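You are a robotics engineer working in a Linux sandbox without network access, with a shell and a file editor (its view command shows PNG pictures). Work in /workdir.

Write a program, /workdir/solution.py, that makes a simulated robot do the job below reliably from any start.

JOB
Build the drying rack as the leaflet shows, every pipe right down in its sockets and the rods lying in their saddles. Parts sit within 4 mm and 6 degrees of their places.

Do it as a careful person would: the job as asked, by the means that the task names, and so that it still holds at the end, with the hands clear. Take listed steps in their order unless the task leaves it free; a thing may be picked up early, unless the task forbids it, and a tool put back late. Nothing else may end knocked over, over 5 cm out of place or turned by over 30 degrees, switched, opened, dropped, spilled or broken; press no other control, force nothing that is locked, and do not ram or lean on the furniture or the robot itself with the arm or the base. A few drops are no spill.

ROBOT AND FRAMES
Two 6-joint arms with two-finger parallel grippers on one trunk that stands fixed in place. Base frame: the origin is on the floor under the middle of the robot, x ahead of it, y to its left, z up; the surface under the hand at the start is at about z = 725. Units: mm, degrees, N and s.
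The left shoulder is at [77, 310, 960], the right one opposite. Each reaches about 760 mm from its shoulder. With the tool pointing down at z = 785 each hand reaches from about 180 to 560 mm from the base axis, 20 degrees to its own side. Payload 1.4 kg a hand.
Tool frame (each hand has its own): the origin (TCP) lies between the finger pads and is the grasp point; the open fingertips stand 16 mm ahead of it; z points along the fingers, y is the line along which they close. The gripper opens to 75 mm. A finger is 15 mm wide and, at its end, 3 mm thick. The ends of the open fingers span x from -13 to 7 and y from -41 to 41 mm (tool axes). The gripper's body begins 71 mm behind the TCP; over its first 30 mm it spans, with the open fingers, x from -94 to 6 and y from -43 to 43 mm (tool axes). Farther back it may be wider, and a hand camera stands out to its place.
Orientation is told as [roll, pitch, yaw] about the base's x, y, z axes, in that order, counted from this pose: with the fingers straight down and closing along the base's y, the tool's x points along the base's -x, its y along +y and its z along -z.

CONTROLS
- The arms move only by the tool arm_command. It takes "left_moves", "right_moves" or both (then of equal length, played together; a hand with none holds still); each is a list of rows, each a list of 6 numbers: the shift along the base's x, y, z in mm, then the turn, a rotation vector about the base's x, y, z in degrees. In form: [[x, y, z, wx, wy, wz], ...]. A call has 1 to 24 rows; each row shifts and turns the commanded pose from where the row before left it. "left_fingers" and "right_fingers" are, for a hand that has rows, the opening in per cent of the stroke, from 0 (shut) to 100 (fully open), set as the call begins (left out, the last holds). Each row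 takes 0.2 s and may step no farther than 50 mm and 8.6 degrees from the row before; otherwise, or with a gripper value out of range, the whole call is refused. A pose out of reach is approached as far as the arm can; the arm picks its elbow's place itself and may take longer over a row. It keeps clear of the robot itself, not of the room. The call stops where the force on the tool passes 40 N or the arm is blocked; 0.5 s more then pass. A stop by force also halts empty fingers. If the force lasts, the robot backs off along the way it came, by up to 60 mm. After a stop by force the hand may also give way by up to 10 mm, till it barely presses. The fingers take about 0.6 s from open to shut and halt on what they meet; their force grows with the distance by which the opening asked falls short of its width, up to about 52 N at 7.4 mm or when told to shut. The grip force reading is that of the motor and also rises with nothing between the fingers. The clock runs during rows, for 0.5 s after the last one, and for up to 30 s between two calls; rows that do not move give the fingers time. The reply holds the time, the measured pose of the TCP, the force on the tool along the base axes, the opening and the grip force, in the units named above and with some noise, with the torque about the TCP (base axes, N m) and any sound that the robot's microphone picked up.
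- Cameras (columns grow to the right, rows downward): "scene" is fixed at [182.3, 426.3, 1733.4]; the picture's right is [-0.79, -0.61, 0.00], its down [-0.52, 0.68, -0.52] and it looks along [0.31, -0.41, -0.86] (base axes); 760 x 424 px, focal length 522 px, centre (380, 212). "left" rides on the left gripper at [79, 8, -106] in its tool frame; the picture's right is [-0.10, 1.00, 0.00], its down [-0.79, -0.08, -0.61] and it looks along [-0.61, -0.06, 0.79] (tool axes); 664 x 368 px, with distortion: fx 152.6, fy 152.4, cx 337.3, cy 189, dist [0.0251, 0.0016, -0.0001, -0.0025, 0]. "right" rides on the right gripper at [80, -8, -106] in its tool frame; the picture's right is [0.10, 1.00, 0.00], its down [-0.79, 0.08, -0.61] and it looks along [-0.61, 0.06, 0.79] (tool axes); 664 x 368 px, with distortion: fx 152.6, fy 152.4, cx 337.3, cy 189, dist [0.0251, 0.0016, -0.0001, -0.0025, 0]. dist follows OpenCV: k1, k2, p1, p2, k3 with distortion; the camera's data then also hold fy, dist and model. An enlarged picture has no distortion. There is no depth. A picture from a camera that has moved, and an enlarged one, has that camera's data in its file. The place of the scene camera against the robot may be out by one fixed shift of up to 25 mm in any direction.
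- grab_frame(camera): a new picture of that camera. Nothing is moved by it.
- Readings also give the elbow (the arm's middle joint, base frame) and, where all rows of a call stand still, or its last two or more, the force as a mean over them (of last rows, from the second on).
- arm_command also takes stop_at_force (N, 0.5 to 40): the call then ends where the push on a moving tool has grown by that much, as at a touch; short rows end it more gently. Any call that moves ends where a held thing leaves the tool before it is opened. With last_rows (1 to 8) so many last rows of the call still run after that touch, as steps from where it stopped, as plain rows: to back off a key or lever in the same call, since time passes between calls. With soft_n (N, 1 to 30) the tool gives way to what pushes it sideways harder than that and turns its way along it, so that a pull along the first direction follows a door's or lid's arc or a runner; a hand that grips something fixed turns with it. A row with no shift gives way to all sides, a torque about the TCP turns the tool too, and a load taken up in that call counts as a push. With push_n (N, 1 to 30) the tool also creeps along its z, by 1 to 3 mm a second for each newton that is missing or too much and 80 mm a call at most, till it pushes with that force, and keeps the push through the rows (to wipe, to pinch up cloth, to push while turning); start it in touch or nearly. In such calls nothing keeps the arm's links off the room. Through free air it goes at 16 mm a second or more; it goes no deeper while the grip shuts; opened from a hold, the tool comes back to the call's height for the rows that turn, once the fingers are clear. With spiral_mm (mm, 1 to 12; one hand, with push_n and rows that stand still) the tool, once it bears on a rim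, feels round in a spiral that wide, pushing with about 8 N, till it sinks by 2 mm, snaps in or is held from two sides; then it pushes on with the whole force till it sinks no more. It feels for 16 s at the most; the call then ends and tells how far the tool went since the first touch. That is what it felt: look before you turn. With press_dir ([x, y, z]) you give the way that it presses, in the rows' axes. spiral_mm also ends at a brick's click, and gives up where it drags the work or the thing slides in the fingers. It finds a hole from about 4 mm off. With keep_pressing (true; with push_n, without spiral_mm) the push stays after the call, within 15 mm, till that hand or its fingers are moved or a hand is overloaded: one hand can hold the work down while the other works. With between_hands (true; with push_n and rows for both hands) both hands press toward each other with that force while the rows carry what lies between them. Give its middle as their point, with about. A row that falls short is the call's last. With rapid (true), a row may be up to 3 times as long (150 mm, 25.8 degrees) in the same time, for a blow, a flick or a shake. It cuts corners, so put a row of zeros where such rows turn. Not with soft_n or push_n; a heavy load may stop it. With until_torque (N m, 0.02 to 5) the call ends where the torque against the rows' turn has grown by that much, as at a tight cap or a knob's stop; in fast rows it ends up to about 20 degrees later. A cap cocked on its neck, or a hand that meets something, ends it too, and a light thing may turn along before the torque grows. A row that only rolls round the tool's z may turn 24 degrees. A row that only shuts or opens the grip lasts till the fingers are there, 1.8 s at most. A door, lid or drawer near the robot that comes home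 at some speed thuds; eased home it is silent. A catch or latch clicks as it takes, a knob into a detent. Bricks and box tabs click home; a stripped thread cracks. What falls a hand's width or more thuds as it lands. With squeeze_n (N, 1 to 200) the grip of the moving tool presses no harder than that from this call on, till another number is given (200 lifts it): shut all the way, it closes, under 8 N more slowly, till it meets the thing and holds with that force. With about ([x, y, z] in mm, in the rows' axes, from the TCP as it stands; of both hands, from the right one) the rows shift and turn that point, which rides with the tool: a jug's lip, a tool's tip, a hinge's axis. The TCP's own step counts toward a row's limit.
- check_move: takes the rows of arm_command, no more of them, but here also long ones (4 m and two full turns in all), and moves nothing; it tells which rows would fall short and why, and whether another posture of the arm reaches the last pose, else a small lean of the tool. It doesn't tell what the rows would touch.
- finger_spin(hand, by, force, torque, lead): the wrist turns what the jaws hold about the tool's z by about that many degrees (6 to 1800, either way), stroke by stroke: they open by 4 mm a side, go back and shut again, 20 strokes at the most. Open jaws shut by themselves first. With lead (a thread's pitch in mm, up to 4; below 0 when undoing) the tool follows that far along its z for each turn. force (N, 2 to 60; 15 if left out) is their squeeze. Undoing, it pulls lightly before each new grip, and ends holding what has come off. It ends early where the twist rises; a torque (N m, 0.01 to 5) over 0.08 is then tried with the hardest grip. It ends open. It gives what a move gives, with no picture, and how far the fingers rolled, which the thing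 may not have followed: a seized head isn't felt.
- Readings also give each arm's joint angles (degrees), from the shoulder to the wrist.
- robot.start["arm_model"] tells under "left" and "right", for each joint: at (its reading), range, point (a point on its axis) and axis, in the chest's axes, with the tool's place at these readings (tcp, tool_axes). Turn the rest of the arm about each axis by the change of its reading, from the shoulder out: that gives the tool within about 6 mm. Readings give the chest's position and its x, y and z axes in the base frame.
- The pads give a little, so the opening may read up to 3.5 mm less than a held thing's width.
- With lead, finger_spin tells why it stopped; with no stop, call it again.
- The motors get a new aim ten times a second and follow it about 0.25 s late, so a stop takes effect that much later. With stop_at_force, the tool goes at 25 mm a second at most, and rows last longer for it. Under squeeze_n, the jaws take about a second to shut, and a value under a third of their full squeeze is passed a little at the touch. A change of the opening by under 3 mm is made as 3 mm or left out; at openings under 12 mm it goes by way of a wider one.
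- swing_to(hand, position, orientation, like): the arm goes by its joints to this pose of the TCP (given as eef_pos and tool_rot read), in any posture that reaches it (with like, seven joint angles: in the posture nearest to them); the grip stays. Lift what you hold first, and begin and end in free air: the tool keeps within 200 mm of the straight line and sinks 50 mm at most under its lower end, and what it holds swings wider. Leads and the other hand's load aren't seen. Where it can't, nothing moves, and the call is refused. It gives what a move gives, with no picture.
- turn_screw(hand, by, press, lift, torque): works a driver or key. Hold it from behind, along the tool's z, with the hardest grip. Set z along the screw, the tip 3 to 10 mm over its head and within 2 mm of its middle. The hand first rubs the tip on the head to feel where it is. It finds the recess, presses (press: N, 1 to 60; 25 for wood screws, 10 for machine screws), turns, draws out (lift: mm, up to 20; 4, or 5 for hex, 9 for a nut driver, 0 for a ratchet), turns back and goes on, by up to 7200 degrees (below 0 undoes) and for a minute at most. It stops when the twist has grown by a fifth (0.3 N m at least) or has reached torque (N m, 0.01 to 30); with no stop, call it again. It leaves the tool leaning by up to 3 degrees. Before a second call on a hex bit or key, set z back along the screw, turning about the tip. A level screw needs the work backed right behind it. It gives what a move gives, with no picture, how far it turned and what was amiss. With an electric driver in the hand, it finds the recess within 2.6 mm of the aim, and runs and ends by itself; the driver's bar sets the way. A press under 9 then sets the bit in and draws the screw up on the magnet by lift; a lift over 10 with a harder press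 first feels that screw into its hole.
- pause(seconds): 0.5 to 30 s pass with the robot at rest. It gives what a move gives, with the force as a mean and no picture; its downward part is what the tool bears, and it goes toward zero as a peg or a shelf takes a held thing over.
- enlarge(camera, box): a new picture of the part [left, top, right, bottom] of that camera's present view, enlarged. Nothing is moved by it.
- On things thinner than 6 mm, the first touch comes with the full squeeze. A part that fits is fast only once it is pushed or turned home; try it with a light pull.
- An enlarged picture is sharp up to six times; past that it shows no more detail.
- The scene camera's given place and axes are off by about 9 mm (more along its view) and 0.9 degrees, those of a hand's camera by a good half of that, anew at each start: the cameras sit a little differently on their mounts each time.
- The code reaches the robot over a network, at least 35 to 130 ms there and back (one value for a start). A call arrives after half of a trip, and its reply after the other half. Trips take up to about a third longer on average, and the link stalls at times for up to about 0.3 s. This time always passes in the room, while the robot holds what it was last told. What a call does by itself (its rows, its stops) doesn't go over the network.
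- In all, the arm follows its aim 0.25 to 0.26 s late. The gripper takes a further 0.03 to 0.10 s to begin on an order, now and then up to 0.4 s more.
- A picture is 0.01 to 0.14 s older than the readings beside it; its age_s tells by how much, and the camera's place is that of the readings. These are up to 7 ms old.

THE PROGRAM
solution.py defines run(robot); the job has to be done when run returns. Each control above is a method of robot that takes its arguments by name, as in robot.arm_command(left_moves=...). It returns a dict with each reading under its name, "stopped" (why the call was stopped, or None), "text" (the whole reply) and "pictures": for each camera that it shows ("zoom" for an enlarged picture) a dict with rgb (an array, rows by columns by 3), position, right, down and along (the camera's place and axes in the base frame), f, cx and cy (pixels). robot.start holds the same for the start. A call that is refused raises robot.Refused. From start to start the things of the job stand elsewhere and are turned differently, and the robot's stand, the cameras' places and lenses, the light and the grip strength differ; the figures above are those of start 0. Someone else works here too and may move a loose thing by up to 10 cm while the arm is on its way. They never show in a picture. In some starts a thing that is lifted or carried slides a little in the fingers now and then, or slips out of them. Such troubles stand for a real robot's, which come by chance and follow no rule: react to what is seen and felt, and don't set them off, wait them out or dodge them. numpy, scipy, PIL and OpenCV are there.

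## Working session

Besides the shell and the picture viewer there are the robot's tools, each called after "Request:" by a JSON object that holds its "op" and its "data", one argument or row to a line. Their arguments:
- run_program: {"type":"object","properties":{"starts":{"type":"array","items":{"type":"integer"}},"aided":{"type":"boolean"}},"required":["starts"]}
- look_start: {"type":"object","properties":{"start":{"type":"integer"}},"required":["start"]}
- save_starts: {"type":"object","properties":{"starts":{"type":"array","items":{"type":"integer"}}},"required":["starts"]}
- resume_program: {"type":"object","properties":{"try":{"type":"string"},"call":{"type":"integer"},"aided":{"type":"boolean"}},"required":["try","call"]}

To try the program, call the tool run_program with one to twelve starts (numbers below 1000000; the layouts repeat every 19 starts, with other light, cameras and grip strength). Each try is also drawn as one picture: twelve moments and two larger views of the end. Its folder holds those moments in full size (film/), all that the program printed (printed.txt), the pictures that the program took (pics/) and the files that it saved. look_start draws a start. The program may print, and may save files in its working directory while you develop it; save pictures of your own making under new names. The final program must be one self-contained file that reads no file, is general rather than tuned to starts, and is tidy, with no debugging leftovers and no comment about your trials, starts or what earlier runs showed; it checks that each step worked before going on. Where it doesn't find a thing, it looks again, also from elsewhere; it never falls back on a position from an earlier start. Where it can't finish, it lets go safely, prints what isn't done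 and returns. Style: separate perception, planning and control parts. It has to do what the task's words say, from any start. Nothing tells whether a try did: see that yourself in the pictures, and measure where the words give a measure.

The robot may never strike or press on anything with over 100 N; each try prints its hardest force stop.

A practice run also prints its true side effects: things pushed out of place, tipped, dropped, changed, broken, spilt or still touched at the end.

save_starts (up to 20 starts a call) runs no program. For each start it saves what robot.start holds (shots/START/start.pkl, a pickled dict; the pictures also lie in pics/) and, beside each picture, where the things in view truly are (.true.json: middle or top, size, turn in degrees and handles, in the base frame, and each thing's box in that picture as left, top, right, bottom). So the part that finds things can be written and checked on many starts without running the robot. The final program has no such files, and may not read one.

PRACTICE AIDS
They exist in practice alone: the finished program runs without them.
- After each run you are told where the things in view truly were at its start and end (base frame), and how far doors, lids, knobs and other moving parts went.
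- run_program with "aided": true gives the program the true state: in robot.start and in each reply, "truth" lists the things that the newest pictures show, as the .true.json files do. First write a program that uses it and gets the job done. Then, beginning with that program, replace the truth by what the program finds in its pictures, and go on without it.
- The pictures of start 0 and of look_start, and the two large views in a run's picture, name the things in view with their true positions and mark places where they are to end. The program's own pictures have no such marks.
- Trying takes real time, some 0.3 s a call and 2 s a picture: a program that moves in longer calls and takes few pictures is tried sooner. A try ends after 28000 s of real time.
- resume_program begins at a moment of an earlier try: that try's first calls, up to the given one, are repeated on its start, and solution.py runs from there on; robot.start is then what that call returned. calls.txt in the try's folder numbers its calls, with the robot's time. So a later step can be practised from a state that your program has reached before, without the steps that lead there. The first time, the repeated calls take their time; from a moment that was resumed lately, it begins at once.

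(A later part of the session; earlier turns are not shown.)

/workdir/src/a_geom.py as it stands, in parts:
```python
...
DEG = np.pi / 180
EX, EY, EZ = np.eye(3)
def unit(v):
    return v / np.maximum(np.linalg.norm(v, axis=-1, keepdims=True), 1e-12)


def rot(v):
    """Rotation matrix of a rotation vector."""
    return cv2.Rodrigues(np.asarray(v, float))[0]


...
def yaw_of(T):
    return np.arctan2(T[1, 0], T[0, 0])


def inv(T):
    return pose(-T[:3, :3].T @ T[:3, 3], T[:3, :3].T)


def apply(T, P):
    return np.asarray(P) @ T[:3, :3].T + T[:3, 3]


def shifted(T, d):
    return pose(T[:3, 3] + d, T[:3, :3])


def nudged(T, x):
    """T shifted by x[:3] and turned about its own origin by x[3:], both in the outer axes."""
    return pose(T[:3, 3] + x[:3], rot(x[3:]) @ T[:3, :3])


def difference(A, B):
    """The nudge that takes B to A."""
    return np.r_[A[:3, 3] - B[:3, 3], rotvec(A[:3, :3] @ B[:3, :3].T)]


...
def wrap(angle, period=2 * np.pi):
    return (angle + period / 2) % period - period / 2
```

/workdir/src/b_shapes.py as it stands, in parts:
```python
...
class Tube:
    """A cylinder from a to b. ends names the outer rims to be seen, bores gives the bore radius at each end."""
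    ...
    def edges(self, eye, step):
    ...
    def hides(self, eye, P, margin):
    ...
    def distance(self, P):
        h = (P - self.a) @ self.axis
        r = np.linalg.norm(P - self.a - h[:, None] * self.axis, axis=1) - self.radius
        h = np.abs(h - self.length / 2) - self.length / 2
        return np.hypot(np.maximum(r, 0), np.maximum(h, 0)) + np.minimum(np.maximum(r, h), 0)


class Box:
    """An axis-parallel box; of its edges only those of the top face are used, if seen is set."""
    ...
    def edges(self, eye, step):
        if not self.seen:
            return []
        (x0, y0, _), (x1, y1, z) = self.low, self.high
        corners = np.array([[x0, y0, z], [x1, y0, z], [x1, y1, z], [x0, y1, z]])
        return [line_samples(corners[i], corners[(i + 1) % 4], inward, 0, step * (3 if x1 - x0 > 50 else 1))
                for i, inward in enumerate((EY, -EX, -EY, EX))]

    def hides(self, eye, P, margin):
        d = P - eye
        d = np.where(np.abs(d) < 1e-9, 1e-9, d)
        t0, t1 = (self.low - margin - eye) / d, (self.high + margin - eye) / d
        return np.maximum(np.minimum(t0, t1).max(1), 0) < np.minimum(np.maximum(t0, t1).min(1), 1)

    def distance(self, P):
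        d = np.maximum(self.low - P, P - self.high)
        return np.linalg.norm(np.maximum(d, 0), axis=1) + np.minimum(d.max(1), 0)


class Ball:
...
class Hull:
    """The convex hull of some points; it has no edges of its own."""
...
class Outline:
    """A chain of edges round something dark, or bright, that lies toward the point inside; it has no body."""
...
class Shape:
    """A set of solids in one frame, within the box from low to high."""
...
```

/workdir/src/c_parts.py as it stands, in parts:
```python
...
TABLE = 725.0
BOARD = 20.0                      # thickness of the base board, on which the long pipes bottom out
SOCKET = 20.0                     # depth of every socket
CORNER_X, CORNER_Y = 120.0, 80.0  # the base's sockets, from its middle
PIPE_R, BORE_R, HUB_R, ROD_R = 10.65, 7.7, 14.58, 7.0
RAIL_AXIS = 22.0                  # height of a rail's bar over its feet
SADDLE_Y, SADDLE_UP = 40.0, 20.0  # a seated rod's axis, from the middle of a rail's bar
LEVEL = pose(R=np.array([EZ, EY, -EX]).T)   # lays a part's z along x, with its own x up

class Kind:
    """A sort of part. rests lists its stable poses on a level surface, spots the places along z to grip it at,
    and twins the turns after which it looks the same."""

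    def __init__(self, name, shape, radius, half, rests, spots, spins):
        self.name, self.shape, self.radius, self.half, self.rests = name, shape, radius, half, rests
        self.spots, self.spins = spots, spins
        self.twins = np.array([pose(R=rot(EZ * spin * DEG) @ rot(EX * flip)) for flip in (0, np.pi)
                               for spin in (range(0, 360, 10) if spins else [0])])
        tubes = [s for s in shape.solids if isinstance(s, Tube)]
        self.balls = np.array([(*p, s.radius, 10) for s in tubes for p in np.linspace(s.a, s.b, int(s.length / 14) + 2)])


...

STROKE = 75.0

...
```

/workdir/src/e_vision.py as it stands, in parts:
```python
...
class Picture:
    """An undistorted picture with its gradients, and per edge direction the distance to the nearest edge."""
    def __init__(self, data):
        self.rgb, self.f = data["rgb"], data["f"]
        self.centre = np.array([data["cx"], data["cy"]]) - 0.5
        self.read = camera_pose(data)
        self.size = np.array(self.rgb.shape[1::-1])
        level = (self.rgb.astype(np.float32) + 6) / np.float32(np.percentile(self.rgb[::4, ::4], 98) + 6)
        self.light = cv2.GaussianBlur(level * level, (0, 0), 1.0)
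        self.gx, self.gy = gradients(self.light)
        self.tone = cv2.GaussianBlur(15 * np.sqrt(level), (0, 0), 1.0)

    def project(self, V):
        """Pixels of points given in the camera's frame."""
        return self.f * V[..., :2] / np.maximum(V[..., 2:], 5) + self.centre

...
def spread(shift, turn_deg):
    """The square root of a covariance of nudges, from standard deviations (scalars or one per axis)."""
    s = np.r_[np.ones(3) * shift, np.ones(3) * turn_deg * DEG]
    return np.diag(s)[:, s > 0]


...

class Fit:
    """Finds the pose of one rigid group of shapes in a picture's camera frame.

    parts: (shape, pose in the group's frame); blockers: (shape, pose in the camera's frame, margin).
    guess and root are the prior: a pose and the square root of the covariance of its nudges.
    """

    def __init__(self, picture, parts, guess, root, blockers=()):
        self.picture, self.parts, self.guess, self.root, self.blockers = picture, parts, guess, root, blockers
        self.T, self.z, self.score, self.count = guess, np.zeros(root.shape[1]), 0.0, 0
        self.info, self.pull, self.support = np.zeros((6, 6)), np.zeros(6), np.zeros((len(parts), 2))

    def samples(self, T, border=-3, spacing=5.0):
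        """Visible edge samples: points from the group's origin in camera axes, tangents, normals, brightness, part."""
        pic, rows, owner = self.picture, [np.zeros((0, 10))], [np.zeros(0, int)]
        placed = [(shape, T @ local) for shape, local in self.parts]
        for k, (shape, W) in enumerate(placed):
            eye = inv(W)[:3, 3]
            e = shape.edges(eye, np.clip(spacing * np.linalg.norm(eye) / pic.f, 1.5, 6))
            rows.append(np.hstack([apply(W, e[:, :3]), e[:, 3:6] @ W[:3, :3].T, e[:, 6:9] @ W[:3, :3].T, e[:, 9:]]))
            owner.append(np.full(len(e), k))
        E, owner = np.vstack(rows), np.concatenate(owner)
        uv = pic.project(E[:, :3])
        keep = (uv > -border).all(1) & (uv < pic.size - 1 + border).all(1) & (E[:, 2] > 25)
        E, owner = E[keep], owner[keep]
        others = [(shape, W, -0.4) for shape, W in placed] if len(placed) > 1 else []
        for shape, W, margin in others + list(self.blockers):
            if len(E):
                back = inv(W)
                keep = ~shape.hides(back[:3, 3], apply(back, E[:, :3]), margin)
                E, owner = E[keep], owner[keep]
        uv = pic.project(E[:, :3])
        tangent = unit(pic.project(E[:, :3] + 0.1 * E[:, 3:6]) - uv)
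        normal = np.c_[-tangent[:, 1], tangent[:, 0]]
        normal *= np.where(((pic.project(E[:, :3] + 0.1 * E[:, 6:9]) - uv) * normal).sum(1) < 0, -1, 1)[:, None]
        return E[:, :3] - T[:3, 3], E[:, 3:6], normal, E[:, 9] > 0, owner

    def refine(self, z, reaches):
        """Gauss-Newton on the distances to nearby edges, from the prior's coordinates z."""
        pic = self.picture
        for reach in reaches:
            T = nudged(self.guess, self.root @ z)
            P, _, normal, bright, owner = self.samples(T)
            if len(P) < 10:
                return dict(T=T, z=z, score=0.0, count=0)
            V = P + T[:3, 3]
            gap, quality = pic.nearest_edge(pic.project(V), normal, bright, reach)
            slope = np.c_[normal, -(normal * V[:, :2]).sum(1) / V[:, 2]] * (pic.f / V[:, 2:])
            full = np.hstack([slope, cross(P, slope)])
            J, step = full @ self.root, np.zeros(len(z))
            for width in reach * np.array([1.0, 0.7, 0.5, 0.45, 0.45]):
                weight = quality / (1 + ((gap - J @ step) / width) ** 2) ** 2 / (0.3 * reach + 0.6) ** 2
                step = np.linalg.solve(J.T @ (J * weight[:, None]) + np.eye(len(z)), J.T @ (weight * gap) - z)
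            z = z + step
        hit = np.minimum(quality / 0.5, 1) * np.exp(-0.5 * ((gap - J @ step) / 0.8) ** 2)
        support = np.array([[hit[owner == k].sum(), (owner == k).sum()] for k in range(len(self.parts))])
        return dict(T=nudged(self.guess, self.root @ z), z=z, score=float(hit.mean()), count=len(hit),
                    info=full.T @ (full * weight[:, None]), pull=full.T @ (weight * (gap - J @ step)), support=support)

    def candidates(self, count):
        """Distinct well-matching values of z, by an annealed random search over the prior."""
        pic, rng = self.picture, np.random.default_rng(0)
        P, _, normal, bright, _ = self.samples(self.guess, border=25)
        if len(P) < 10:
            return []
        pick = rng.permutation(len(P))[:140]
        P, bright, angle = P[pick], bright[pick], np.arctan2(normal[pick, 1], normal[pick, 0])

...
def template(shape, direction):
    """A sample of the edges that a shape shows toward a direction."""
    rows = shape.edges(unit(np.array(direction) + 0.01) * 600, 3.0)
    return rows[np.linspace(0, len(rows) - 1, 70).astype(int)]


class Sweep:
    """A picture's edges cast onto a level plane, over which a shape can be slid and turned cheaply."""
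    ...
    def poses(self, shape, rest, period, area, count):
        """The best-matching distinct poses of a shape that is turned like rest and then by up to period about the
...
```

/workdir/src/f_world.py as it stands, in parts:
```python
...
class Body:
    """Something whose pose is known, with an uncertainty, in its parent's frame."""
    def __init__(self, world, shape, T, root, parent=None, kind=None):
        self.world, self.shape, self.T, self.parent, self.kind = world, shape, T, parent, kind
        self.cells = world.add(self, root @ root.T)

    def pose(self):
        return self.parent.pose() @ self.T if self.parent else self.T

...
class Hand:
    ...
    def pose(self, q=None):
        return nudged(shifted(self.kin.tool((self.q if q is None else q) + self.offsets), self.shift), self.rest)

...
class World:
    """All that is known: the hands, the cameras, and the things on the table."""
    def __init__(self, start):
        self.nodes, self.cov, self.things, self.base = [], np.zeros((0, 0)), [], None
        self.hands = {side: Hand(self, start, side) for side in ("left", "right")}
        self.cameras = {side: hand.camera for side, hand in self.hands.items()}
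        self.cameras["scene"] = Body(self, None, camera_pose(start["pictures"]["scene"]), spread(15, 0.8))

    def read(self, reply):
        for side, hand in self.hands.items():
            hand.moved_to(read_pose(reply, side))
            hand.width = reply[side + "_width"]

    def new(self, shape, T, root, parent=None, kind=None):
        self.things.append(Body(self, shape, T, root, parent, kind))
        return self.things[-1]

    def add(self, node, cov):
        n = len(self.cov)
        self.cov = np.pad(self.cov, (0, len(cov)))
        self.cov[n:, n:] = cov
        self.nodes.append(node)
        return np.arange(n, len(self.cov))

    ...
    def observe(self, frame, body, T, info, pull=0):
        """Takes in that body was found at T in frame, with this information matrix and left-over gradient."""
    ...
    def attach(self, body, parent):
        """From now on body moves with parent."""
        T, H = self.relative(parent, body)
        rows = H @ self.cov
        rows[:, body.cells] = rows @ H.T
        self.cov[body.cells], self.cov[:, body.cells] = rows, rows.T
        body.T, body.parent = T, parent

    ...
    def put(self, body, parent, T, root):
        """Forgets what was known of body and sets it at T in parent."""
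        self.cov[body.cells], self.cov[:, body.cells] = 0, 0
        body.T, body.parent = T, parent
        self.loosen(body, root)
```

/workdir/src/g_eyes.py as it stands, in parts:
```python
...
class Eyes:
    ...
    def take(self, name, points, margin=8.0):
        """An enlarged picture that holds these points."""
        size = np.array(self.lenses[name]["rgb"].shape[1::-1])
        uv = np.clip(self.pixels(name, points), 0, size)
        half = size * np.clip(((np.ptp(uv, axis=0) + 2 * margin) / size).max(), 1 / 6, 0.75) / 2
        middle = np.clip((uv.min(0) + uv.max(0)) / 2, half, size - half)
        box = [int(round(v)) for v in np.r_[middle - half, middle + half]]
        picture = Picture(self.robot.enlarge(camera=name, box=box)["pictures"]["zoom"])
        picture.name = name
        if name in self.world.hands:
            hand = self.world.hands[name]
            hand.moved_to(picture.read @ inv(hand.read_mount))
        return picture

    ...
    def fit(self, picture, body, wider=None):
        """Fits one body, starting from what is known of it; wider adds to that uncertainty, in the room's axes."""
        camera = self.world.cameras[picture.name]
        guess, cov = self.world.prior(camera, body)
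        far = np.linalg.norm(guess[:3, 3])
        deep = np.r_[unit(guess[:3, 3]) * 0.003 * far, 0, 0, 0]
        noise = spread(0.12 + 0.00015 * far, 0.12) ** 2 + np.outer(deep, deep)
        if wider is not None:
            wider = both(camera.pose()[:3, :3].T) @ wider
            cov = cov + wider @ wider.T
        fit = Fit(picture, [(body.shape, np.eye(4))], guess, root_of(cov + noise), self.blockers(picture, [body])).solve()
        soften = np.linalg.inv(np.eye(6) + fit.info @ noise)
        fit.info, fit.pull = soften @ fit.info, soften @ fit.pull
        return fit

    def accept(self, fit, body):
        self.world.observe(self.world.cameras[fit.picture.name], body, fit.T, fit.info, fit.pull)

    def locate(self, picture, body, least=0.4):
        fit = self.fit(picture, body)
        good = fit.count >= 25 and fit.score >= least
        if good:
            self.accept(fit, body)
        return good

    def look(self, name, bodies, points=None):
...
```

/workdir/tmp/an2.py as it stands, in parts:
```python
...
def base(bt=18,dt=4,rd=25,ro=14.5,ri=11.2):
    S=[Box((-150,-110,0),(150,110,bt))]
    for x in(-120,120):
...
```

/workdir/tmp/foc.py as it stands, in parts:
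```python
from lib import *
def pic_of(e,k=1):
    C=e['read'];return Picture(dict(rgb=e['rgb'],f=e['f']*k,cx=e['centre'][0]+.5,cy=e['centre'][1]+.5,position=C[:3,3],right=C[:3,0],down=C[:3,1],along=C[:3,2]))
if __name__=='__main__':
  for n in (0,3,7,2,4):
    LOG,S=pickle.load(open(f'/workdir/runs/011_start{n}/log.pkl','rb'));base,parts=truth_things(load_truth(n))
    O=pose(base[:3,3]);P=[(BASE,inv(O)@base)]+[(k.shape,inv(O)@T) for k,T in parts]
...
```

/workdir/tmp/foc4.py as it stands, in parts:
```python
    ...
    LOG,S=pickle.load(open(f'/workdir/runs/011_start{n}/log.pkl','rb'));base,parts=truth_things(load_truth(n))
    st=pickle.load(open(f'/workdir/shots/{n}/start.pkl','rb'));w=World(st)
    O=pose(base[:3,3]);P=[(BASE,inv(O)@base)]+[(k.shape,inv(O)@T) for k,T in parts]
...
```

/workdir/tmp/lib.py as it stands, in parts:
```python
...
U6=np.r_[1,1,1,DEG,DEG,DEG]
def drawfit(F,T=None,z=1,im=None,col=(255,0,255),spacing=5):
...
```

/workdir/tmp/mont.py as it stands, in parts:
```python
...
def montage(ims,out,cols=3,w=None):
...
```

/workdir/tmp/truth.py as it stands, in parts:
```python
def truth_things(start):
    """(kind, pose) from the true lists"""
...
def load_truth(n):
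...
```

```bash
cd /workdir; python3 - <<'E'
p='src/c_parts.py';s=open(p).read()
a=s.index('class Kind:');b=s.index('STROKE = 75.0')
s=s[:a]+'''class Rest:
    """A stable pose on a level surface, the turn about the vertical after which it repeats, and what holds it so."""

    def __init__(self, T, period, holder=None):
        self.T, self.period, self.holder = T, period, holder


class Kind:
    """A sort of part. Its first rest is the one in which the kit is laid out; spots are the places along z to grip
    it at, and twins the turns after which it looks the same."""

    def __init__(self, name, shape, radius, half, rests, spots, spins):
        self.name, self.shape, self.radius, self.half, self.rests = name, shape, radius, half, rests
        self.spots, self.spins = spots, spins
        self.twins = np.array([pose(R=rot(EZ * spin * DEG) @ rot(EX * flip)) for flip in (0, np.pi)
                               for spin in (range(0, 360, 10) if spins else [0])])
        tubes = [s for s in shape.solids if isinstance(s, Tube)]
        self.balls = np.array([(*p, s.radius, 10) for s in tubes for p in np.linspace(s.a, s.b, int(s.length / 14) + 2)])


def pipe_kind(name, length, bright):
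    h = length / 2
    shape = Shape(Tube((0, 0, -h), (0, 0, h), PIPE_R, bores=(BORE_R, BORE_R), bright=bright))
    block = Shape(Tube((0, 0, -h - 12), (0, 0, -h), 36), Tube((0, 0, -h), (0, 0, 15 - h), BORE_R))
    rests = [Rest(pose((0, 0, h + 12)), 0, block), Rest(pose((0, 0, h)), 0), Rest(shifted(LEVEL, EZ * PIPE_R), np.pi)]
    return Kind(name, shape, PIPE_R, h, rests, (h - 14, h - 22, h - 32, 0), True)


def rail_kind(name, tee):
    solids = [Tube((0, 0, -53.3), (0, 0, 53.3), PIPE_R, (False, False), bright=tee)]
    for s in (-1, 1):
        z = s * CORNER_Y
        solids.append(Tube((0, 0, z), (0, 0, s * 53.3), 13.25, (False, True), bright=tee))
        if tee:
            solids.append(Tube((-RAIL_AXIS, 0, z), (RAIL_AXIS, 0, z), HUB_R, bores=(11, 11), bright=1))
        else:
            solids += [Tube((-RAIL_AXIS, 0, z), (0, 0, z), HUB_R, (True, False), (11, 0)), Ball((0, 0, z), 15)]
        for wall in (s * SADDLE_Y - 11.1, s * SADDLE_Y + 8.7):
            solids.append(Box((11, -7.3, wall), (28, 7.3, wall + 2.4)))
    on_side = shifted(LEVEL @ pose(R=rot(EZ * np.pi / 2)), EZ * HUB_R)
    rests = [Rest(shifted(LEVEL, EZ * RAIL_AXIS), np.pi), Rest(on_side, 2 * np.pi)]
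    return Kind(name, Shape(*solids), PIPE_R, CORNER_Y + HUB_R, rests, (0, 15), False)


def rod_kind():
    solids = [Tube((0, 0, -131), (0, 0, 131), ROD_R, (False, False), bright=1)]
    solids += [Tube((0, 0, s * 131), (0, 0, s * 140.5), 10.4) for s in (-1, 1)]
    cradle = Shape(Box((-23, -22, -76), (-16, 22, 76)), *[Box((-23, -22, z - 7), (2, 22, z + 7)) for z in (-62, 62)])
    rests = [Rest(shifted(LEVEL, EZ * 23), np.pi, cradle), Rest(shifted(LEVEL, EZ * 10.4), np.pi)]
    return Kind("rod", Shape(*solids), ROD_R, 142.0, rests, (0, 20, 35, 90), True)


def base_shape():
    solids = [Box((-149.2, -109.2, 0), (149.2, 109.2, BOARD))]
    for x in (-CORNER_X, CORNER_X):
        for y in (-CORNER_Y, CORNER_Y):
            solids += [Tube((x, y, BOARD), (x, y, 23.3), 25.05, (False, True), sides=False, bright=1),
                       Tube((x, y, 23.3), (x, y, BOARD + SOCKET), HUB_R, (False, True), (0, 10.8), bright=1)]
    return Shape(*solids)


def leaflet_shape():
    sheet = [(180, -213, 236), (0, -213, 0), (0, 213, 0), (180, 213, 236)]
    return Shape(Outline(sheet, (90, 0, 118), bright=True), Hull(sheet + [(190, -213, 0), (190, 213, 0)]))


LONG, SHORT = pipe_kind("long pipe", 115, 1), pipe_kind("short pipe", 85, 0)
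TEE, ELBOW, ROD = rail_kind("tee rail", 1), rail_kind("elbow rail", 0), rod_kind()
BASE, LEAFLET = base_shape(), leaflet_shape()
TRUNK = Shape(Box((-200, -400, 0), (125, 400, 930)))
# The table top, from its middle, with the low wall beside its right end and the strip for stores at its back.
BENCH = Shape(Box((-350, -610, -25), (350, 610, 0)), Box((-900, -900, -700), (500, -645, 430), False),
              Box((200, -610, 1), (500, 610, 150), False))

'''+s[b:]
open(p,'w').write(s)

p='src/e_vision.py';s=open(p).read()
s=s.replace('''        self.info, self.pull, self.support = np.zeros((6, 6)), np.zeros(6), np.zeros((len(parts), 2))
''','''        self.info, self.pull, self.weakest = np.zeros((6, 6)), np.zeros(6), 0.0
''')
a=s.index('class Fit:');b=s.index('        uv = pic.project(E[:, :3])\n        tangent')
s=s[:a]+'''class Fit:
    """Finds the pose T of a shape in a picture's camera frame.

    guess and root are the prior: a pose and the square root of the covariance of its nudges. blockers lists
    (shape, pose in the camera's frame, margin). score tells what share of the count of visible edge samples was
    matched; weakest is that share among the edges along the shape's z or among the others, whichever is less.
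    """

    def __init__(self, picture, shape, guess, root, blockers=()):
        self.picture, self.shape, self.guess, self.root, self.blockers = picture, shape, guess, root, blockers
        self.T, self.z, self.score, self.weakest, self.count = guess, np.zeros(root.shape[1]), 0.0, 0.0, 0
        self.info, self.pull = np.zeros((6, 6)), np.zeros(6)

    def samples(self, T, border=-3, spacing=5.0):
        """Visible edge samples: points from the shape's origin in camera axes, tangents, normals, brightness;
        and what share of all its samples they are."""
        pic, eye = self.picture, inv(T)[:3, 3]
        e = self.shape.edges(eye, np.clip(spacing * np.linalg.norm(eye) / pic.f, 1.5, 6))
        E = np.hstack([apply(T, e[:, :3]), e[:, 3:6] @ T[:3, :3].T, e[:, 6:9] @ T[:3, :3].T, e[:, 9:]])
        uv = pic.project(E[:, :3])
        E = E[(uv > -border).all(1) & (uv < pic.size - 1 + border).all(1) & (E[:, 2] > 25)]
        for shape, W, margin in self.blockers:
            if len(E):
                back = inv(W)
                E = E[~shape.hides(back[:3, 3], apply(back, E[:, :3]), margin)]
'''+s[b:]
s=s.replace('E[:, 9] > 0, owner\n','E[:, 9] > 0, len(E) / max(len(e), 1)\n')
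s=s.replace('P, _, normal, bright, owner = self.samples(T)','P, tangent, normal, bright, share = self.samples(T)')
s=s.replace('return dict(T=T, z=z, score=0.0, count=0)','return dict(T=T, z=z, score=0.0, count=0, share=0.0)')
a=s.index('        support = np.array(');b=s.index('    def candidates(')
s=s[:a]+'''        along = np.abs(tangent @ T[:3, 2]) > 0.9
        weakest = min(hit[group].sum() / max(group.sum(), 8) for group in (along, ~along))
        return dict(T=nudged(self.guess, self.root @ z), z=z, score=float(hit.mean()), weakest=weakest, count=len(hit),
                    share=share, info=full.T @ (full * weight[:, None]), pull=full.T @ (weight * (gap - J @ step)))

'''+s[b:]
s=s.replace('self.info, self.pull = np.zeros((6, 6)), np.zeros(6)','self.info, self.pull, self.share = np.zeros((6, 6)), np.zeros(6), 0.0')
open(p,'w').write(s)
p='src/g_eyes.py';s=open(p).read()
s=s.replace('Fit(picture, [(body.shape, np.eye(4))], guess,','Fit(picture, body.shape, guess,');open(p,'w').write(s)
E
cd tmp; cat > se2.py <<'E'
from foc import *
def world_for(n):
    LOG,S=pickle.load(open(f'/workdir/runs/011_start{n}/log.pkl','rb'));st=pickle.load(open(f'/workdir/shots/{n}/start.pkl','rb'))
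    class R: start=st
    w=World(st);return LOG,S,w,Eyes(R,w)
def set_view(w,S,e):
    for s,h in w.hands.items():
        h.q=e['q'][s];h.offsets=S['offsets'][s];h.camera.T=S['mount'][s];h.width=e['width'][s];h.rest=h.rest*0
    if e['name']=='scene': w.cameras['scene'].T=e['true']
    else: h=w.hands[e['name']];h.rest=difference(e['true']@inv(h.camera.T),h.pose())
    w.cov=w.cov*0
    p=pic_of(e);p.name=e['name'];return p
if __name__=='__main__':
  rows=[]
  for n in map(int,sys.argv[1:]):
    LOG,S,w,E=world_for(n);base,parts=truth_things(load_truth(n));b=Body(w,None,np.eye(4),spread(0,0));w.new(BASE,base,spread(0,0))
    for e in LOG[3:]:
        p=set_view(w,S,e);C=e['true']
        for kind,cnt in ((LONG,8),(SHORT,8),(TEE,4),(ELBOW,4),(ROD,7)):
            r=kind.rests[0];sw=Sweep(p,C,TABLE+r.T[2,3],6)
            for T in sw.poses(kind.shape,r.T,r.period,((200,-680),(780,680)),cnt):
                b.shape=kind.shape;w.put(b,None,T,spread((6,6,1.5),(1,1,3*(r.period>0))));f=E.fit(p,b);U=C@f.T
                d=min(np.linalg.norm(U[:3,3]-V[:3,3]) for k,V in parts if k is kind)
                ax=apply(f.T,np.linspace(-.7,.7,15)[:,None]*EZ*kind.half);uv=np.clip(p.project(ax-unit(ax)*kind.radius).astype(int),0,p.size-1)
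                col=np.median(p.rgb[uv[:,1],uv[:,0]],0);rows.append((n,kind.name,d,f.score,f.weakest,f.share,f.count,col,np.percentile(p.rgb[::4,::4],98),np.median(p.rgb[::4,::4].reshape(-1,3),0),U[:3,3]))
  pickle.dump(rows,open(f'se2_{sys.argv[1]}.pkl','wb'))
E
time (python3 se2.py 0 1 2 3 4 5 & python3 se2.py 7 11 12 16 17; wait); cat > se3.py <<'E'
from lib import *
rows=sum([pickle.load(open(f,'rb')) for f in glob.glob('se2_*.pkl')],[])
for name in('long pipe','short pipe','tee rail','elbow rail','rod'):
    R=[r for r in rows if r[1]==name and r[5]>.5];T=[r for r in R if r[2]<5];F=sorted([r for r in R if r[2]>=5],key=lambda r:-r[3]-r[4])
    pc=lambda v:np.percentile(v,[0,10,50,90,100]).round(2)
    print(name,len(T),'score',pc([r[3] for r in T]),'weak',pc([r[4] for r in T]),'lum',pc([r[7].mean()/r[8] for r in T]),'red',pc([np.log(r[7][0]/r[7][2]) for r in T]))
    for r in F[:7] if name!='rod' else F[8:24:2]: print('    F',r[0],f'd{r[2]:.0f} s{r[3]:.2f} w{r[4]:.2f} sh{r[5]:.2f} lum{r[7].mean()/r[8]:.2f} red{np.log(r[7][0]/r[7][2]):.2f}',r[10].round())
E
python3 se3.py
```

```text
long pipe 87 score [0.47 0.57 0.72 0.88 0.95] weak [0.25 0.41 0.63 0.8  0.92] lum [0.61 0.67 0.9  0.98 1.07] red [-0.17 -0.06  0.13  0.23  0.34]
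    F 2 d125 s0.66 w0.62 sh0.55 lum0.95 red0.11 [477. 414. 795.]
    F 17 d40 s0.75 w0.38 sh0.57 lum1.07 red0.08 [595. 251. 795.]
    F 1 d318 s0.56 w0.53 sh1.00 lum0.76 red0.21 [253. 510. 795.]
    F 7 d7 s0.66 w0.34 sh1.00 lum0.84 red-0.15 [563. 314. 796.]
    F 5 d85 s0.52 w0.46 sh1.00 lum0.96 red0.11 [459. 378. 795.]
    F 2 d16 s0.58 w0.33 sh0.54 lum0.78 red0.25 [608. 251. 794.]
    F 2 d28 s0.77 w0.13 sh0.54 lum0.90 red0.16 [556. 223. 794.]
short pipe 70 score [0.45 0.68 0.8  0.88 0.93] weak [0.42 0.56 0.72 0.86 0.91] lum [0.   0.2  0.39 0.51 0.56] red [nan nan nan nan nan]
    F 12 d120 s0.84 w0.50 sh0.53 lum0.71 red0.10 [648. 111. 780.]
    F 2 d92 s0.73 w0.61 sh0.71 lum0.94 red0.14 [570. 207. 780.]
    F 2 d83 s0.72 w0.60 sh1.00 lum0.98 red0.09 [550. 268. 780.]
    F 0 d95 s0.60 w0.60 sh1.00 lum0.95 red0.10 [617. 127. 780.]
    F 17 d101 s0.66 w0.53 sh1.00 lum1.09 red0.07 [603. 308. 780.]
    F 2 d137 s0.62 w0.55 sh0.60 lum0.92 red0.14 [491. 413. 780.]
    F 17 d166 s0.69 w0.47 sh1.00 lum1.07 red0.08 [670. 308. 780.]
tee rail 32 score [0.44 0.5  0.69 0.77 0.81] weak [0.4  0.48 0.63 0.72 0.78] lum [0.89 0.93 1.   1.1  1.19] red [0.   0.02 0.07 0.14 0.16]
    F 5 d730 s0.54 w0.44 sh1.00 lum0.44 red0.13 [ 454. -355.  747.]
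    F 11 d855 s0.51 w0.42 sh1.00 lum0.37 red0.11 [ 427. -515.  747.]
    F 7 d783 s0.48 w0.41 sh0.98 lum0.54 red0.01 [ 370. -330.  746.]
    F 16 d508 s0.50 w0.39 sh0.88 lum0.57 red0.02 [ 497. -323.  746.]
    F 3 d716 s0.51 w0.38 sh0.70 lum0.37 red-0.05 [ 398. -391.  748.]
    F 3 d814 s0.48 w0.37 sh1.00 lum0.37 red0.03 [ 380. -488.  746.]
    F 11 d183 s0.49 w0.29 sh0.69 lum1.01 red0.15 [685. 215. 747.]
elbow rail 28 score [0.35 0.41 0.57 0.7  0.72] weak [0.28 0.34 0.5  0.6  0.64] lum [0.32 0.35 0.44 0.57 0.62] red [-0.14 -0.05  0.09  0.21  0.24]
    F 16 d507 s0.68 w0.59 sh1.00 lum1.07 red0.05 [354. 163. 747.]
    F 0 d767 s0.66 w0.60 sh0.96 lum1.20 red0.07 [525. 313. 747.]
    F 16 d507 s0.68 w0.57 sh0.98 lum0.82 red0.16 [354. 164. 747.]
    F 2 d737 s0.70 w0.54 sh0.51 lum0.96 red0.09 [440. 412. 747.]
    F 11 d716 s0.66 w0.55 sh1.00 lum1.10 red0.07 [544. 331. 747.]
    F 17 d791 s0.68 w0.53 sh0.89 lum0.97 red0.07 [590. 418. 746.]
    F 17 d790 s0.64 w0.54 sh1.00 lum1.16 red0.07 [590. 418. 746.]
rod 46 score [0.34 0.4  0.48 0.71 0.83] weak [0.08 0.23 0.38 0.49 0.62] lum [0.32 0.42 0.62 0.75 0.88] red [0.46 0.68 0.8  1.   1.16]
    F 16 d10 s0.71 w0.40 sh1.00 lum0.77 red0.54 [ 436. -125.  747.]
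    F 7 d40 s0.67 w0.35 sh1.00 lum0.66 red0.89 [ 426. -236.  748.]
    F 3 d162 s0.47 w0.45 sh0.51 lum0.34 red0.99 [436. -40. 748.]
    F 5 d40 s0.46 w0.44 sh1.00 lum0.54 red1.07 [ 480. -278.  748.]
    F 7 d409 s0.46 w0.42 sh1.00 lum0.90 red0.14 [793.  92. 748.]
    F 7 d105 s0.69 w0.12 sh0.56 lum0.59 red0.82 [ 330. -223.  748.]
    F 12 d41 s0.54 w0.24 sh0.85 lum0.57 red1.02 [ 552. -426.  747.]
    F 2 d283 s0.45 w0.31 sh0.83 lum0.70 red0.36 [248.  29. 748.]
real	1m49.841s
user	3m8.632s
sys	0m12.114s
/workdir/tmp/se3.py:6: RuntimeWarning: invalid value encountered in scalar divide
  print(name,len(T),'score',pc([r[3] for r in T]),'weak',pc([r[4] for r in T]),'lum',pc([r[7].mean()/r[8] for r in T]),'red',pc([np.log(r[7][0]/r[7][2]) for r in T]))
```

```bash
cd /workdir; python3 - <<'E'
p='src/c_parts.py';s=open(p).read()
s=s.replace('''    def __init__(self, name, shape, radius, half, rests, spots, spins):
        self.name, self.shape, self.radius, self.half, self.rests = name, shape, radius, half, rests
        self.spots, self.spins = spots, spins
''','''    def __init__(self, name, shape, colour, radius, half, rests, spots, spins):
        self.name, self.shape, self.colour, self.radius, self.half = name, shape, colour, radius, half
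        self.rests, self.spots, self.spins = rests, spots, spins
''')
s=s.replace('class Rest:','''# Colours, as ranges of the brightness against the picture's white and of the logarithm of red over blue.
WHITE, GREY, WOOD = ((0.55, 9), (-0.4, 0.45)), ((0.08, 0.7), (-0.35, 0.4)), ((0.2, 9), (0.4, 9))


class Rest:''')
s=s.replace('''def pipe_kind(name, length, bright):''','''def pipe_kind(name, length, colour):''').replace('bores=(BORE_R, BORE_R), bright=bright))','bores=(BORE_R, BORE_R), bright=colour is WHITE))')
s=s.replace('''    block = Shape(Tube((0, 0, -h - 12), (0, 0, -h), 36), Tube((0, 0, -h), (0, 0, 15 - h), BORE_R))
    rests = [Rest(pose((0, 0, h + 12)), 0, block), Rest(pose((0, 0, h)), 0), Rest(shifted(LEVEL, EZ * PIPE_R), np.pi)]
    return Kind(name, shape, PIPE_R,''','''    rests = [Rest(pose((0, 0, h + 12)), 0), Rest(pose((0, 0, h)), 0), Rest(shifted(LEVEL, EZ * PIPE_R), np.pi)]
    return Kind(name, shape, colour, PIPE_R,''')
s=s.replace('Kind(name, Shape(*solids), PIPE_R,','Kind(name, Shape(*solids), WHITE if tee else GREY, PIPE_R,').replace('Kind("rod", Shape(*solids), ROD_R','Kind("rod", Shape(*solids), WOOD, ROD_R')
s=s.replace('115, 1), pipe_kind("short pipe", 85, 0)','115, WHITE), pipe_kind("short pipe", 85, GREY)')
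s=s.replace('''TRUNK = Shape(''','''# The block on whose pegs the pipes come: each pipe's kind and pose, the block alone, and the block with them all.
PEGS = [(kind, pose((x, y, 12 + kind.half))) for kind, xs in ((LONG, (30, 90)), (SHORT, (-90, -30)))
        for x in xs for y in (-28, 28)]
BLOCK = Shape(Box((-114.7, -49.7, 0), (114.7, 49.7, 12)))
FULL_BLOCK = Shape(*BLOCK.solids, *[Tube(T[:3, 3] - EZ * kind.half, T[:3, 3] + EZ * kind.half, PIPE_R, bores=(0, BORE_R),
                                         bright=kind is LONG) for kind, T in PEGS])
TRUNK = Shape(''')
open(p,'w').write(s)

p='src/e_vision.py';s=open(p).read()
s=s.replace('''        weakest = min(hit[group].sum() / max(group.sum(), 8) for group in (along, ~along))
''','''        weakest = min([hit.mean()] + [hit[group].mean() for group in (along, ~along) if group.sum() >= 8])
''')
s=s.replace('''        level = (self.rgb.astype(np.float32) + 6) / np.float32(np.percentile(self.rgb[::4, ::4], 98) + 6)
''','''        self.level = level = (self.rgb.astype(np.float32) + 6) / np.float32(np.percentile(self.rgb[::4, ::4], 98) + 6)
''')
s=s.replace('''        uv = pic.project(E[:, :3])
        E = E[(uv > -border).all(1) & (uv < pic.size - 1 + border).all(1) & (E[:, 2] > 25)]
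        for shape, W, margin in self.blockers:
            if len(E):
                back = inv(W)
                E = E[~shape.hides(back[:3, 3], apply(back, E[:, :3]), margin)]
''','''        E = self.visible(E, border)
''')
s=s.replace('''    def samples(self, T, border=-3, spacing=5.0):''','''    def visible(self, rows, border):
        """Those rows whose points lie in the picture, widened by border, and behind no blocker."""
        uv = self.picture.project(rows[:, :3])
        rows = rows[(uv > -border).all(1) & (uv < self.picture.size - 1 + border).all(1) & (rows[:, 2] > 25)]
        for shape, W, margin in self.blockers:
            if len(rows):
                back = inv(W)
                rows = rows[~shape.hides(back[:3, 3], apply(back, rows[:, :3]), margin)]
        return rows

    def good(self, least=0.4):
        return self.count >= 25 and self.score >= least and self.weakest >= least / 2

    def coloured_like(self, kind):
        axis = apply(self.T, np.linspace(-0.7, 0.7, 21)[:, None] * EZ * kind.half)
        u, v = np.rint(self.picture.project(self.visible(axis - unit(axis) * kind.radius, -1))).astype(int).T
        rgb = self.picture.level[v, u]
        right = [(low < x) & (x < high) for x, (low, high) in zip((rgb.mean(1), np.log(rgb[:, 0] / rgb[:, 2])), kind.colour)]
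        return len(rgb) < 4 or np.all(right, axis=0).mean() > 0.6

    def samples(self, T, border=-3, spacing=5.0):''')
s=s.replace('''    return rows[np.linspace(0, len(rows) - 1, 70).astype(int)]''','''    return rows[np.linspace(0, len(rows) - 1, int(np.clip(len(rows) / 4, 60, 140))).astype(int)]''')
open(p,'w').write(s)

p='src/f_world.py';s=open(p).read()
s=s.replace('''        self.cells = world.add(self, root @ root.T)

    def pose(self):
        return self.parent''','''        self.cells, self.sightings = world.add(self, root @ root.T), 0

    def pose(self):
        return self.parent''')
s=s.replace('''        self.nodes, self.cov, self.things, self.base = [], np.zeros((0, 0)), [], None
''','''        self.nodes, self.cov, self.things, self.spare, self.holders = [], np.zeros((0, 0)), [], [], []
        self.base = self.block = None
''')
s=s.replace('''spread(15, 0.8))
''','''spread(15, 0.8))
        self.bench = self.new(BENCH, pose((590, 30, TABLE)), spread((70, 80, 0), (0, 0, 0.7)))
        self.leaflet = self.new(LEAFLET, pose((100, -30, 0)), spread((25, 60, 0), (0, 0, 6)), self.bench)
''')
s=s.replace('''        self.things.append(Body(self, shape, T, root, parent, kind))
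        return self.things[-1]
''','''        body = self.spare.pop() if self.spare else Body(self, shape, T, root)
        body.shape, body.kind, body.sightings = shape, kind, 0
        self.put(body, parent, T, root)
        self.things.append(body)
        return body

    def forget(self, body):
        self.things.remove(body)
        self.spare.append(body)

    def loose(self, kind=None):
        """The parts that are neither held nor built in."""
        return [b for b in self.things if b.kind and b.parent is None and kind in (None, b.kind)]

    def overlapped(self, kind, T):
        """Whether a part at T would lie inside something that is known."""
        P = apply(T, kind.balls[:, :3])
        return any((b.shape.distance(apply(inv(b.pose()), P)) < 0.4 * kind.balls[:, 3]).any() for b in self.things)
''')
open(p,'w').write(s)

p='src/g_eyes.py';s=open(p).read()
s=s.replace('''1 / 6, 0.75) / 2''','''1 / 6, 1 if name == "scene" else 0.75) / 2''')
s=s.replace('''        self.world.observe(self.world.cameras[fit.picture.name], body, fit.T, fit.info, fit.pull)
''','''        self.world.observe(self.world.cameras[fit.picture.name], body, fit.T, fit.info, fit.pull)
        body.sightings += 1
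''')
s=s.replace('''        good = fit.count >= 25 and fit.score >= least
        if good:
            self.accept(fit, body)
        return good
''','''        if fit.good(least):
            self.accept(fit, body)
        return fit.good(least)
''')
s=s.rstrip()+'''

    def trials(self, picture, shape, rest, count, area, kind=None, level=TABLE, slack=1.0):
        """Fits of a shape where it best matches a picture, in one rest; each with its pose and spread in the room."""
        world, camera = self.world, self.world.cameras[picture.name].pose()
        sweep, found = Sweep(picture, camera, level + rest.T[2, 3], 6 if kind else 8), []
        root = spread((7, 7, slack), (slack, slack, 3 * (rest.period > 0)) if kind else (0, 0, 3))
        for T in sweep.poses(shape, rest.T, rest.period, area, count):
            if not (kind and world.overlapped(kind, T)):
                body = world.new(shape, T, root)
                found.append((self.fit(picture, body), T, root))
                world.forget(body)
        return found

    def find_large(self, picture, shape, period):
        """Searches a picture for the base or the block."""
        trials = self.trials(picture, shape, Rest(np.eye(4), period), 3, self.work_area())
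        trials = [t for t in trials if t[0].good(0.45) and t[0].share > 0.4]
        if not trials:
            return None
        fit, T, root = max(trials, key=lambda t: t[0].score * t[0].share ** 0.3)
        body = self.world.new(shape, T, root)
        self.accept(fit, body)
        return body

    def work_area(self):
        return apply(self.world.bench.pose(), [(-370, -630, 0), (150, 630, 0)])[:, :2]

    def find_block(self, picture):
        """Searches for the block with its pipes, and takes each pipe to be on its peg until a picture denies it."""
        world = self.world
        world.block = self.find_large(picture, FULL_BLOCK, 2 * np.pi)
        if world.block:
            world.block.shape = BLOCK
            pipes = [world.new(kind.shape, T, spread((0.7, 0.7, 0.5), (0.7, 0.7, 0)), world.block, kind) for kind, T in PEGS]
            for pipe in pipes:
                world.attach(pipe, None)
            self.review(picture, pipes)

    def review(self, picture, parts):
        """Locates these parts anew, and forgets those that should be plain to see and are not."""
        for part in parts:
            fit = self.fit(picture, part)
            if fit.good(0.33) and fit.coloured_like(part.kind):
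                if fit.share > 0.3:
                    self.accept(fit, part)
            elif fit.share > 0.7:
                self.world.forget(part)

    def find_parts(self, picture, kinds, thorough):
        """Searches a picture for more parts of these kinds: as laid out, or if thorough in any rest."""
        world, trials = self.world, []
        for kind in kinds:
            searches = [(kind.rests[0], TABLE, 1.0, self.work_area())]
            if thorough:
                board = apply(world.base.pose(), BASE.corners)[:, :2]
                searches += [(rest, level, 6.0, area) for rest in kind.rests[1:] or kind.rests
                             for level, area in ((TABLE, self.work_area()), (TABLE + BOARD, (board.min(0), board.max(0))))]
            for rest, level, slack, area in searches:
                count = 5 + len([b for b in world.things if b.kind is kind])
                trials += [(*t, kind, rest) for t in self.trials(picture, kind.shape, rest, count, area, kind, level, slack)]
        camera = world.cameras[picture.name].pose()
        for fit, T, root, kind, rest in sorted(trials, key=lambda t: -t[0].score - t[0].weakest):
            if fit.good(0.33) and fit.share > 0.6 and fit.coloured_like(kind) and not world.overlapped(kind, camera @ fit.T):
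                part = world.new(kind.shape, T, root, None, kind)
                self.accept(fit, part)
                if rest.holder:
                    world.holders.append((rest.holder, part.pose()))


'''
open(p,'w').write(s)
E
cd tmp; cat > se4.py <<'E'
from lib import *
ims=[]
for n in map(int,sys.argv[1:]):
    st=pickle.load(open(f'/workdir/shots/{n}/start.pkl','rb'))
    class R: start=st
    w=World(st);E=Eyes(R,w);p=Picture(st['pictures']['scene']);p.name='scene';base,parts=truth_things(load_truth(n));t=time.process_time()
    f=E.fit(p,w.bench);E.accept(f,w.bench);im=drawfit(f,spacing=2)
    g=E.fit(p,w.leaflet);im=drawfit(g,im=im,col=(0,255,0))
    if g.good(): E.accept(g,w.leaflet)
    w.base=E.find_large(p,BASE,np.pi)
    if w.base: h=E.fit(p,w.base);im=drawfit(h,im=im,col=(255,255,0));d=difference(w.base.T,base)/U6;d[5]=wrap(d[5],180)
    print(n,'dist' in st['pictures']['scene'],f'bench s{f.score:.2f} sh{f.share:.2f} z{np.linalg.norm(f.z):.1f}',w.bench.T[:2,3].round(),f'leaf s{g.score:.2f} sh{g.share:.2f}',w.leaflet.T[:2,3].round(),round(yaw_of(w.leaflet.T)/DEG),(f'base s{h.score:.2f} sh{h.share:.2f}',d[[0,1]].round(),round(d[5])) if w.base else None,f'{time.process_time()-t:.1f}s',flush=True);ims.append(im)
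montage(ims,f'se4_{sys.argv[1]}.png',3,560)
E
python3 se4.py 0 1 2 3 4 5 6 7 8 & python3 se4.py 9 10 11 12 13 14 15 16 17 18; wait
```

```text
9 False bench s0.91 sh0.76 z1.8 [563.  76.] leaf s0.81 sh0.64 [105.   2.] -2 ('base s0.72 sh1.00', array([  9., -21.]), 0) 2.6s
0 False bench s0.82 sh0.53 z1.7 [622. -12.] leaf s0.66 sh0.87 [112. -99.] 7 None 2.6s
10 False bench s0.63 sh0.85 z1.1 [579.  26.] leaf s0.57 sh0.77 [99. 18.] 1 None 2.3s
1 False bench s0.87 sh0.83 z0.9 [549.  -4.] leaf s0.88 sh0.39 [113.  15.] -7 ('base s0.75 sh0.59', array([-4., -2.]), -1) 2.4s
11 False bench s0.93 sh0.68 z1.2 [643. -29.] leaf s0.64 sh0.78 [131.  38.] 8 None 2.3s
2 False bench s0.92 sh0.77 z1.1 [604.  28.] leaf s0.40 sh0.82 [100. -30.] 0 None 2.7s
12 False bench s0.91 sh0.50 z2.3 [ 681. -110.] leaf s0.51 sh0.58 [119. -15.] -9 None 2.4s
3 False bench s0.76 sh0.77 z0.7 [570.   5.] leaf s0.79 sh0.41 [116. -14.] -3 None 2.5s
13 False bench s0.65 sh0.57 z0.3 [586.  71.] leaf s0.71 sh0.41 [109.  91.] 9 None 2.1s
4 False bench s0.82 sh0.60 z2.7 [633.  43.] leaf s0.49 sh0.49 [134.  15.] -2 None 2.9s
14 False bench s0.64 sh0.86 z3.5 [358.  28.] leaf s0.33 sh0.38 [100. -30.] 0 None 3.0s
5 False bench s0.99 sh0.70 z1.0 [616.  99.] leaf s0.72 sh0.43 [102.  72.] 5 None 2.0s
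15 False bench s0.92 sh0.45 z1.5 [519.  69.] leaf s0.39 sh0.92 [100. -30.] 0 None 2.2s
6 False bench s0.85 sh0.60 z2.8 [649. 174.] leaf s0.56 sh0.94 [111.  66.] 3 None 2.3s
16 False bench s0.89 sh0.23 z0.7 [632.  54.] leaf s0.32 sh0.91 [100. -30.] 0 None 2.1s
7 False bench s1.00 sh0.49 z1.2 [613.  94.] leaf s0.53 sh0.54 [118. -60.] 12 None 2.4s
17 False bench s0.89 sh0.58 z2.0 [703.  84.] leaf s0.30 sh0.78 [100. -30.] 0 None 2.0s
8 False bench s0.95 sh0.55 z1.5 [610.  79.] leaf s0.56 sh0.64 [129.  81.] -11 None 2.6s
18 False bench s0.81 sh0.83 z1.3 [575.   8.] leaf s0.84 sh0.87 [124.  11.] 5 None 2.0s
```

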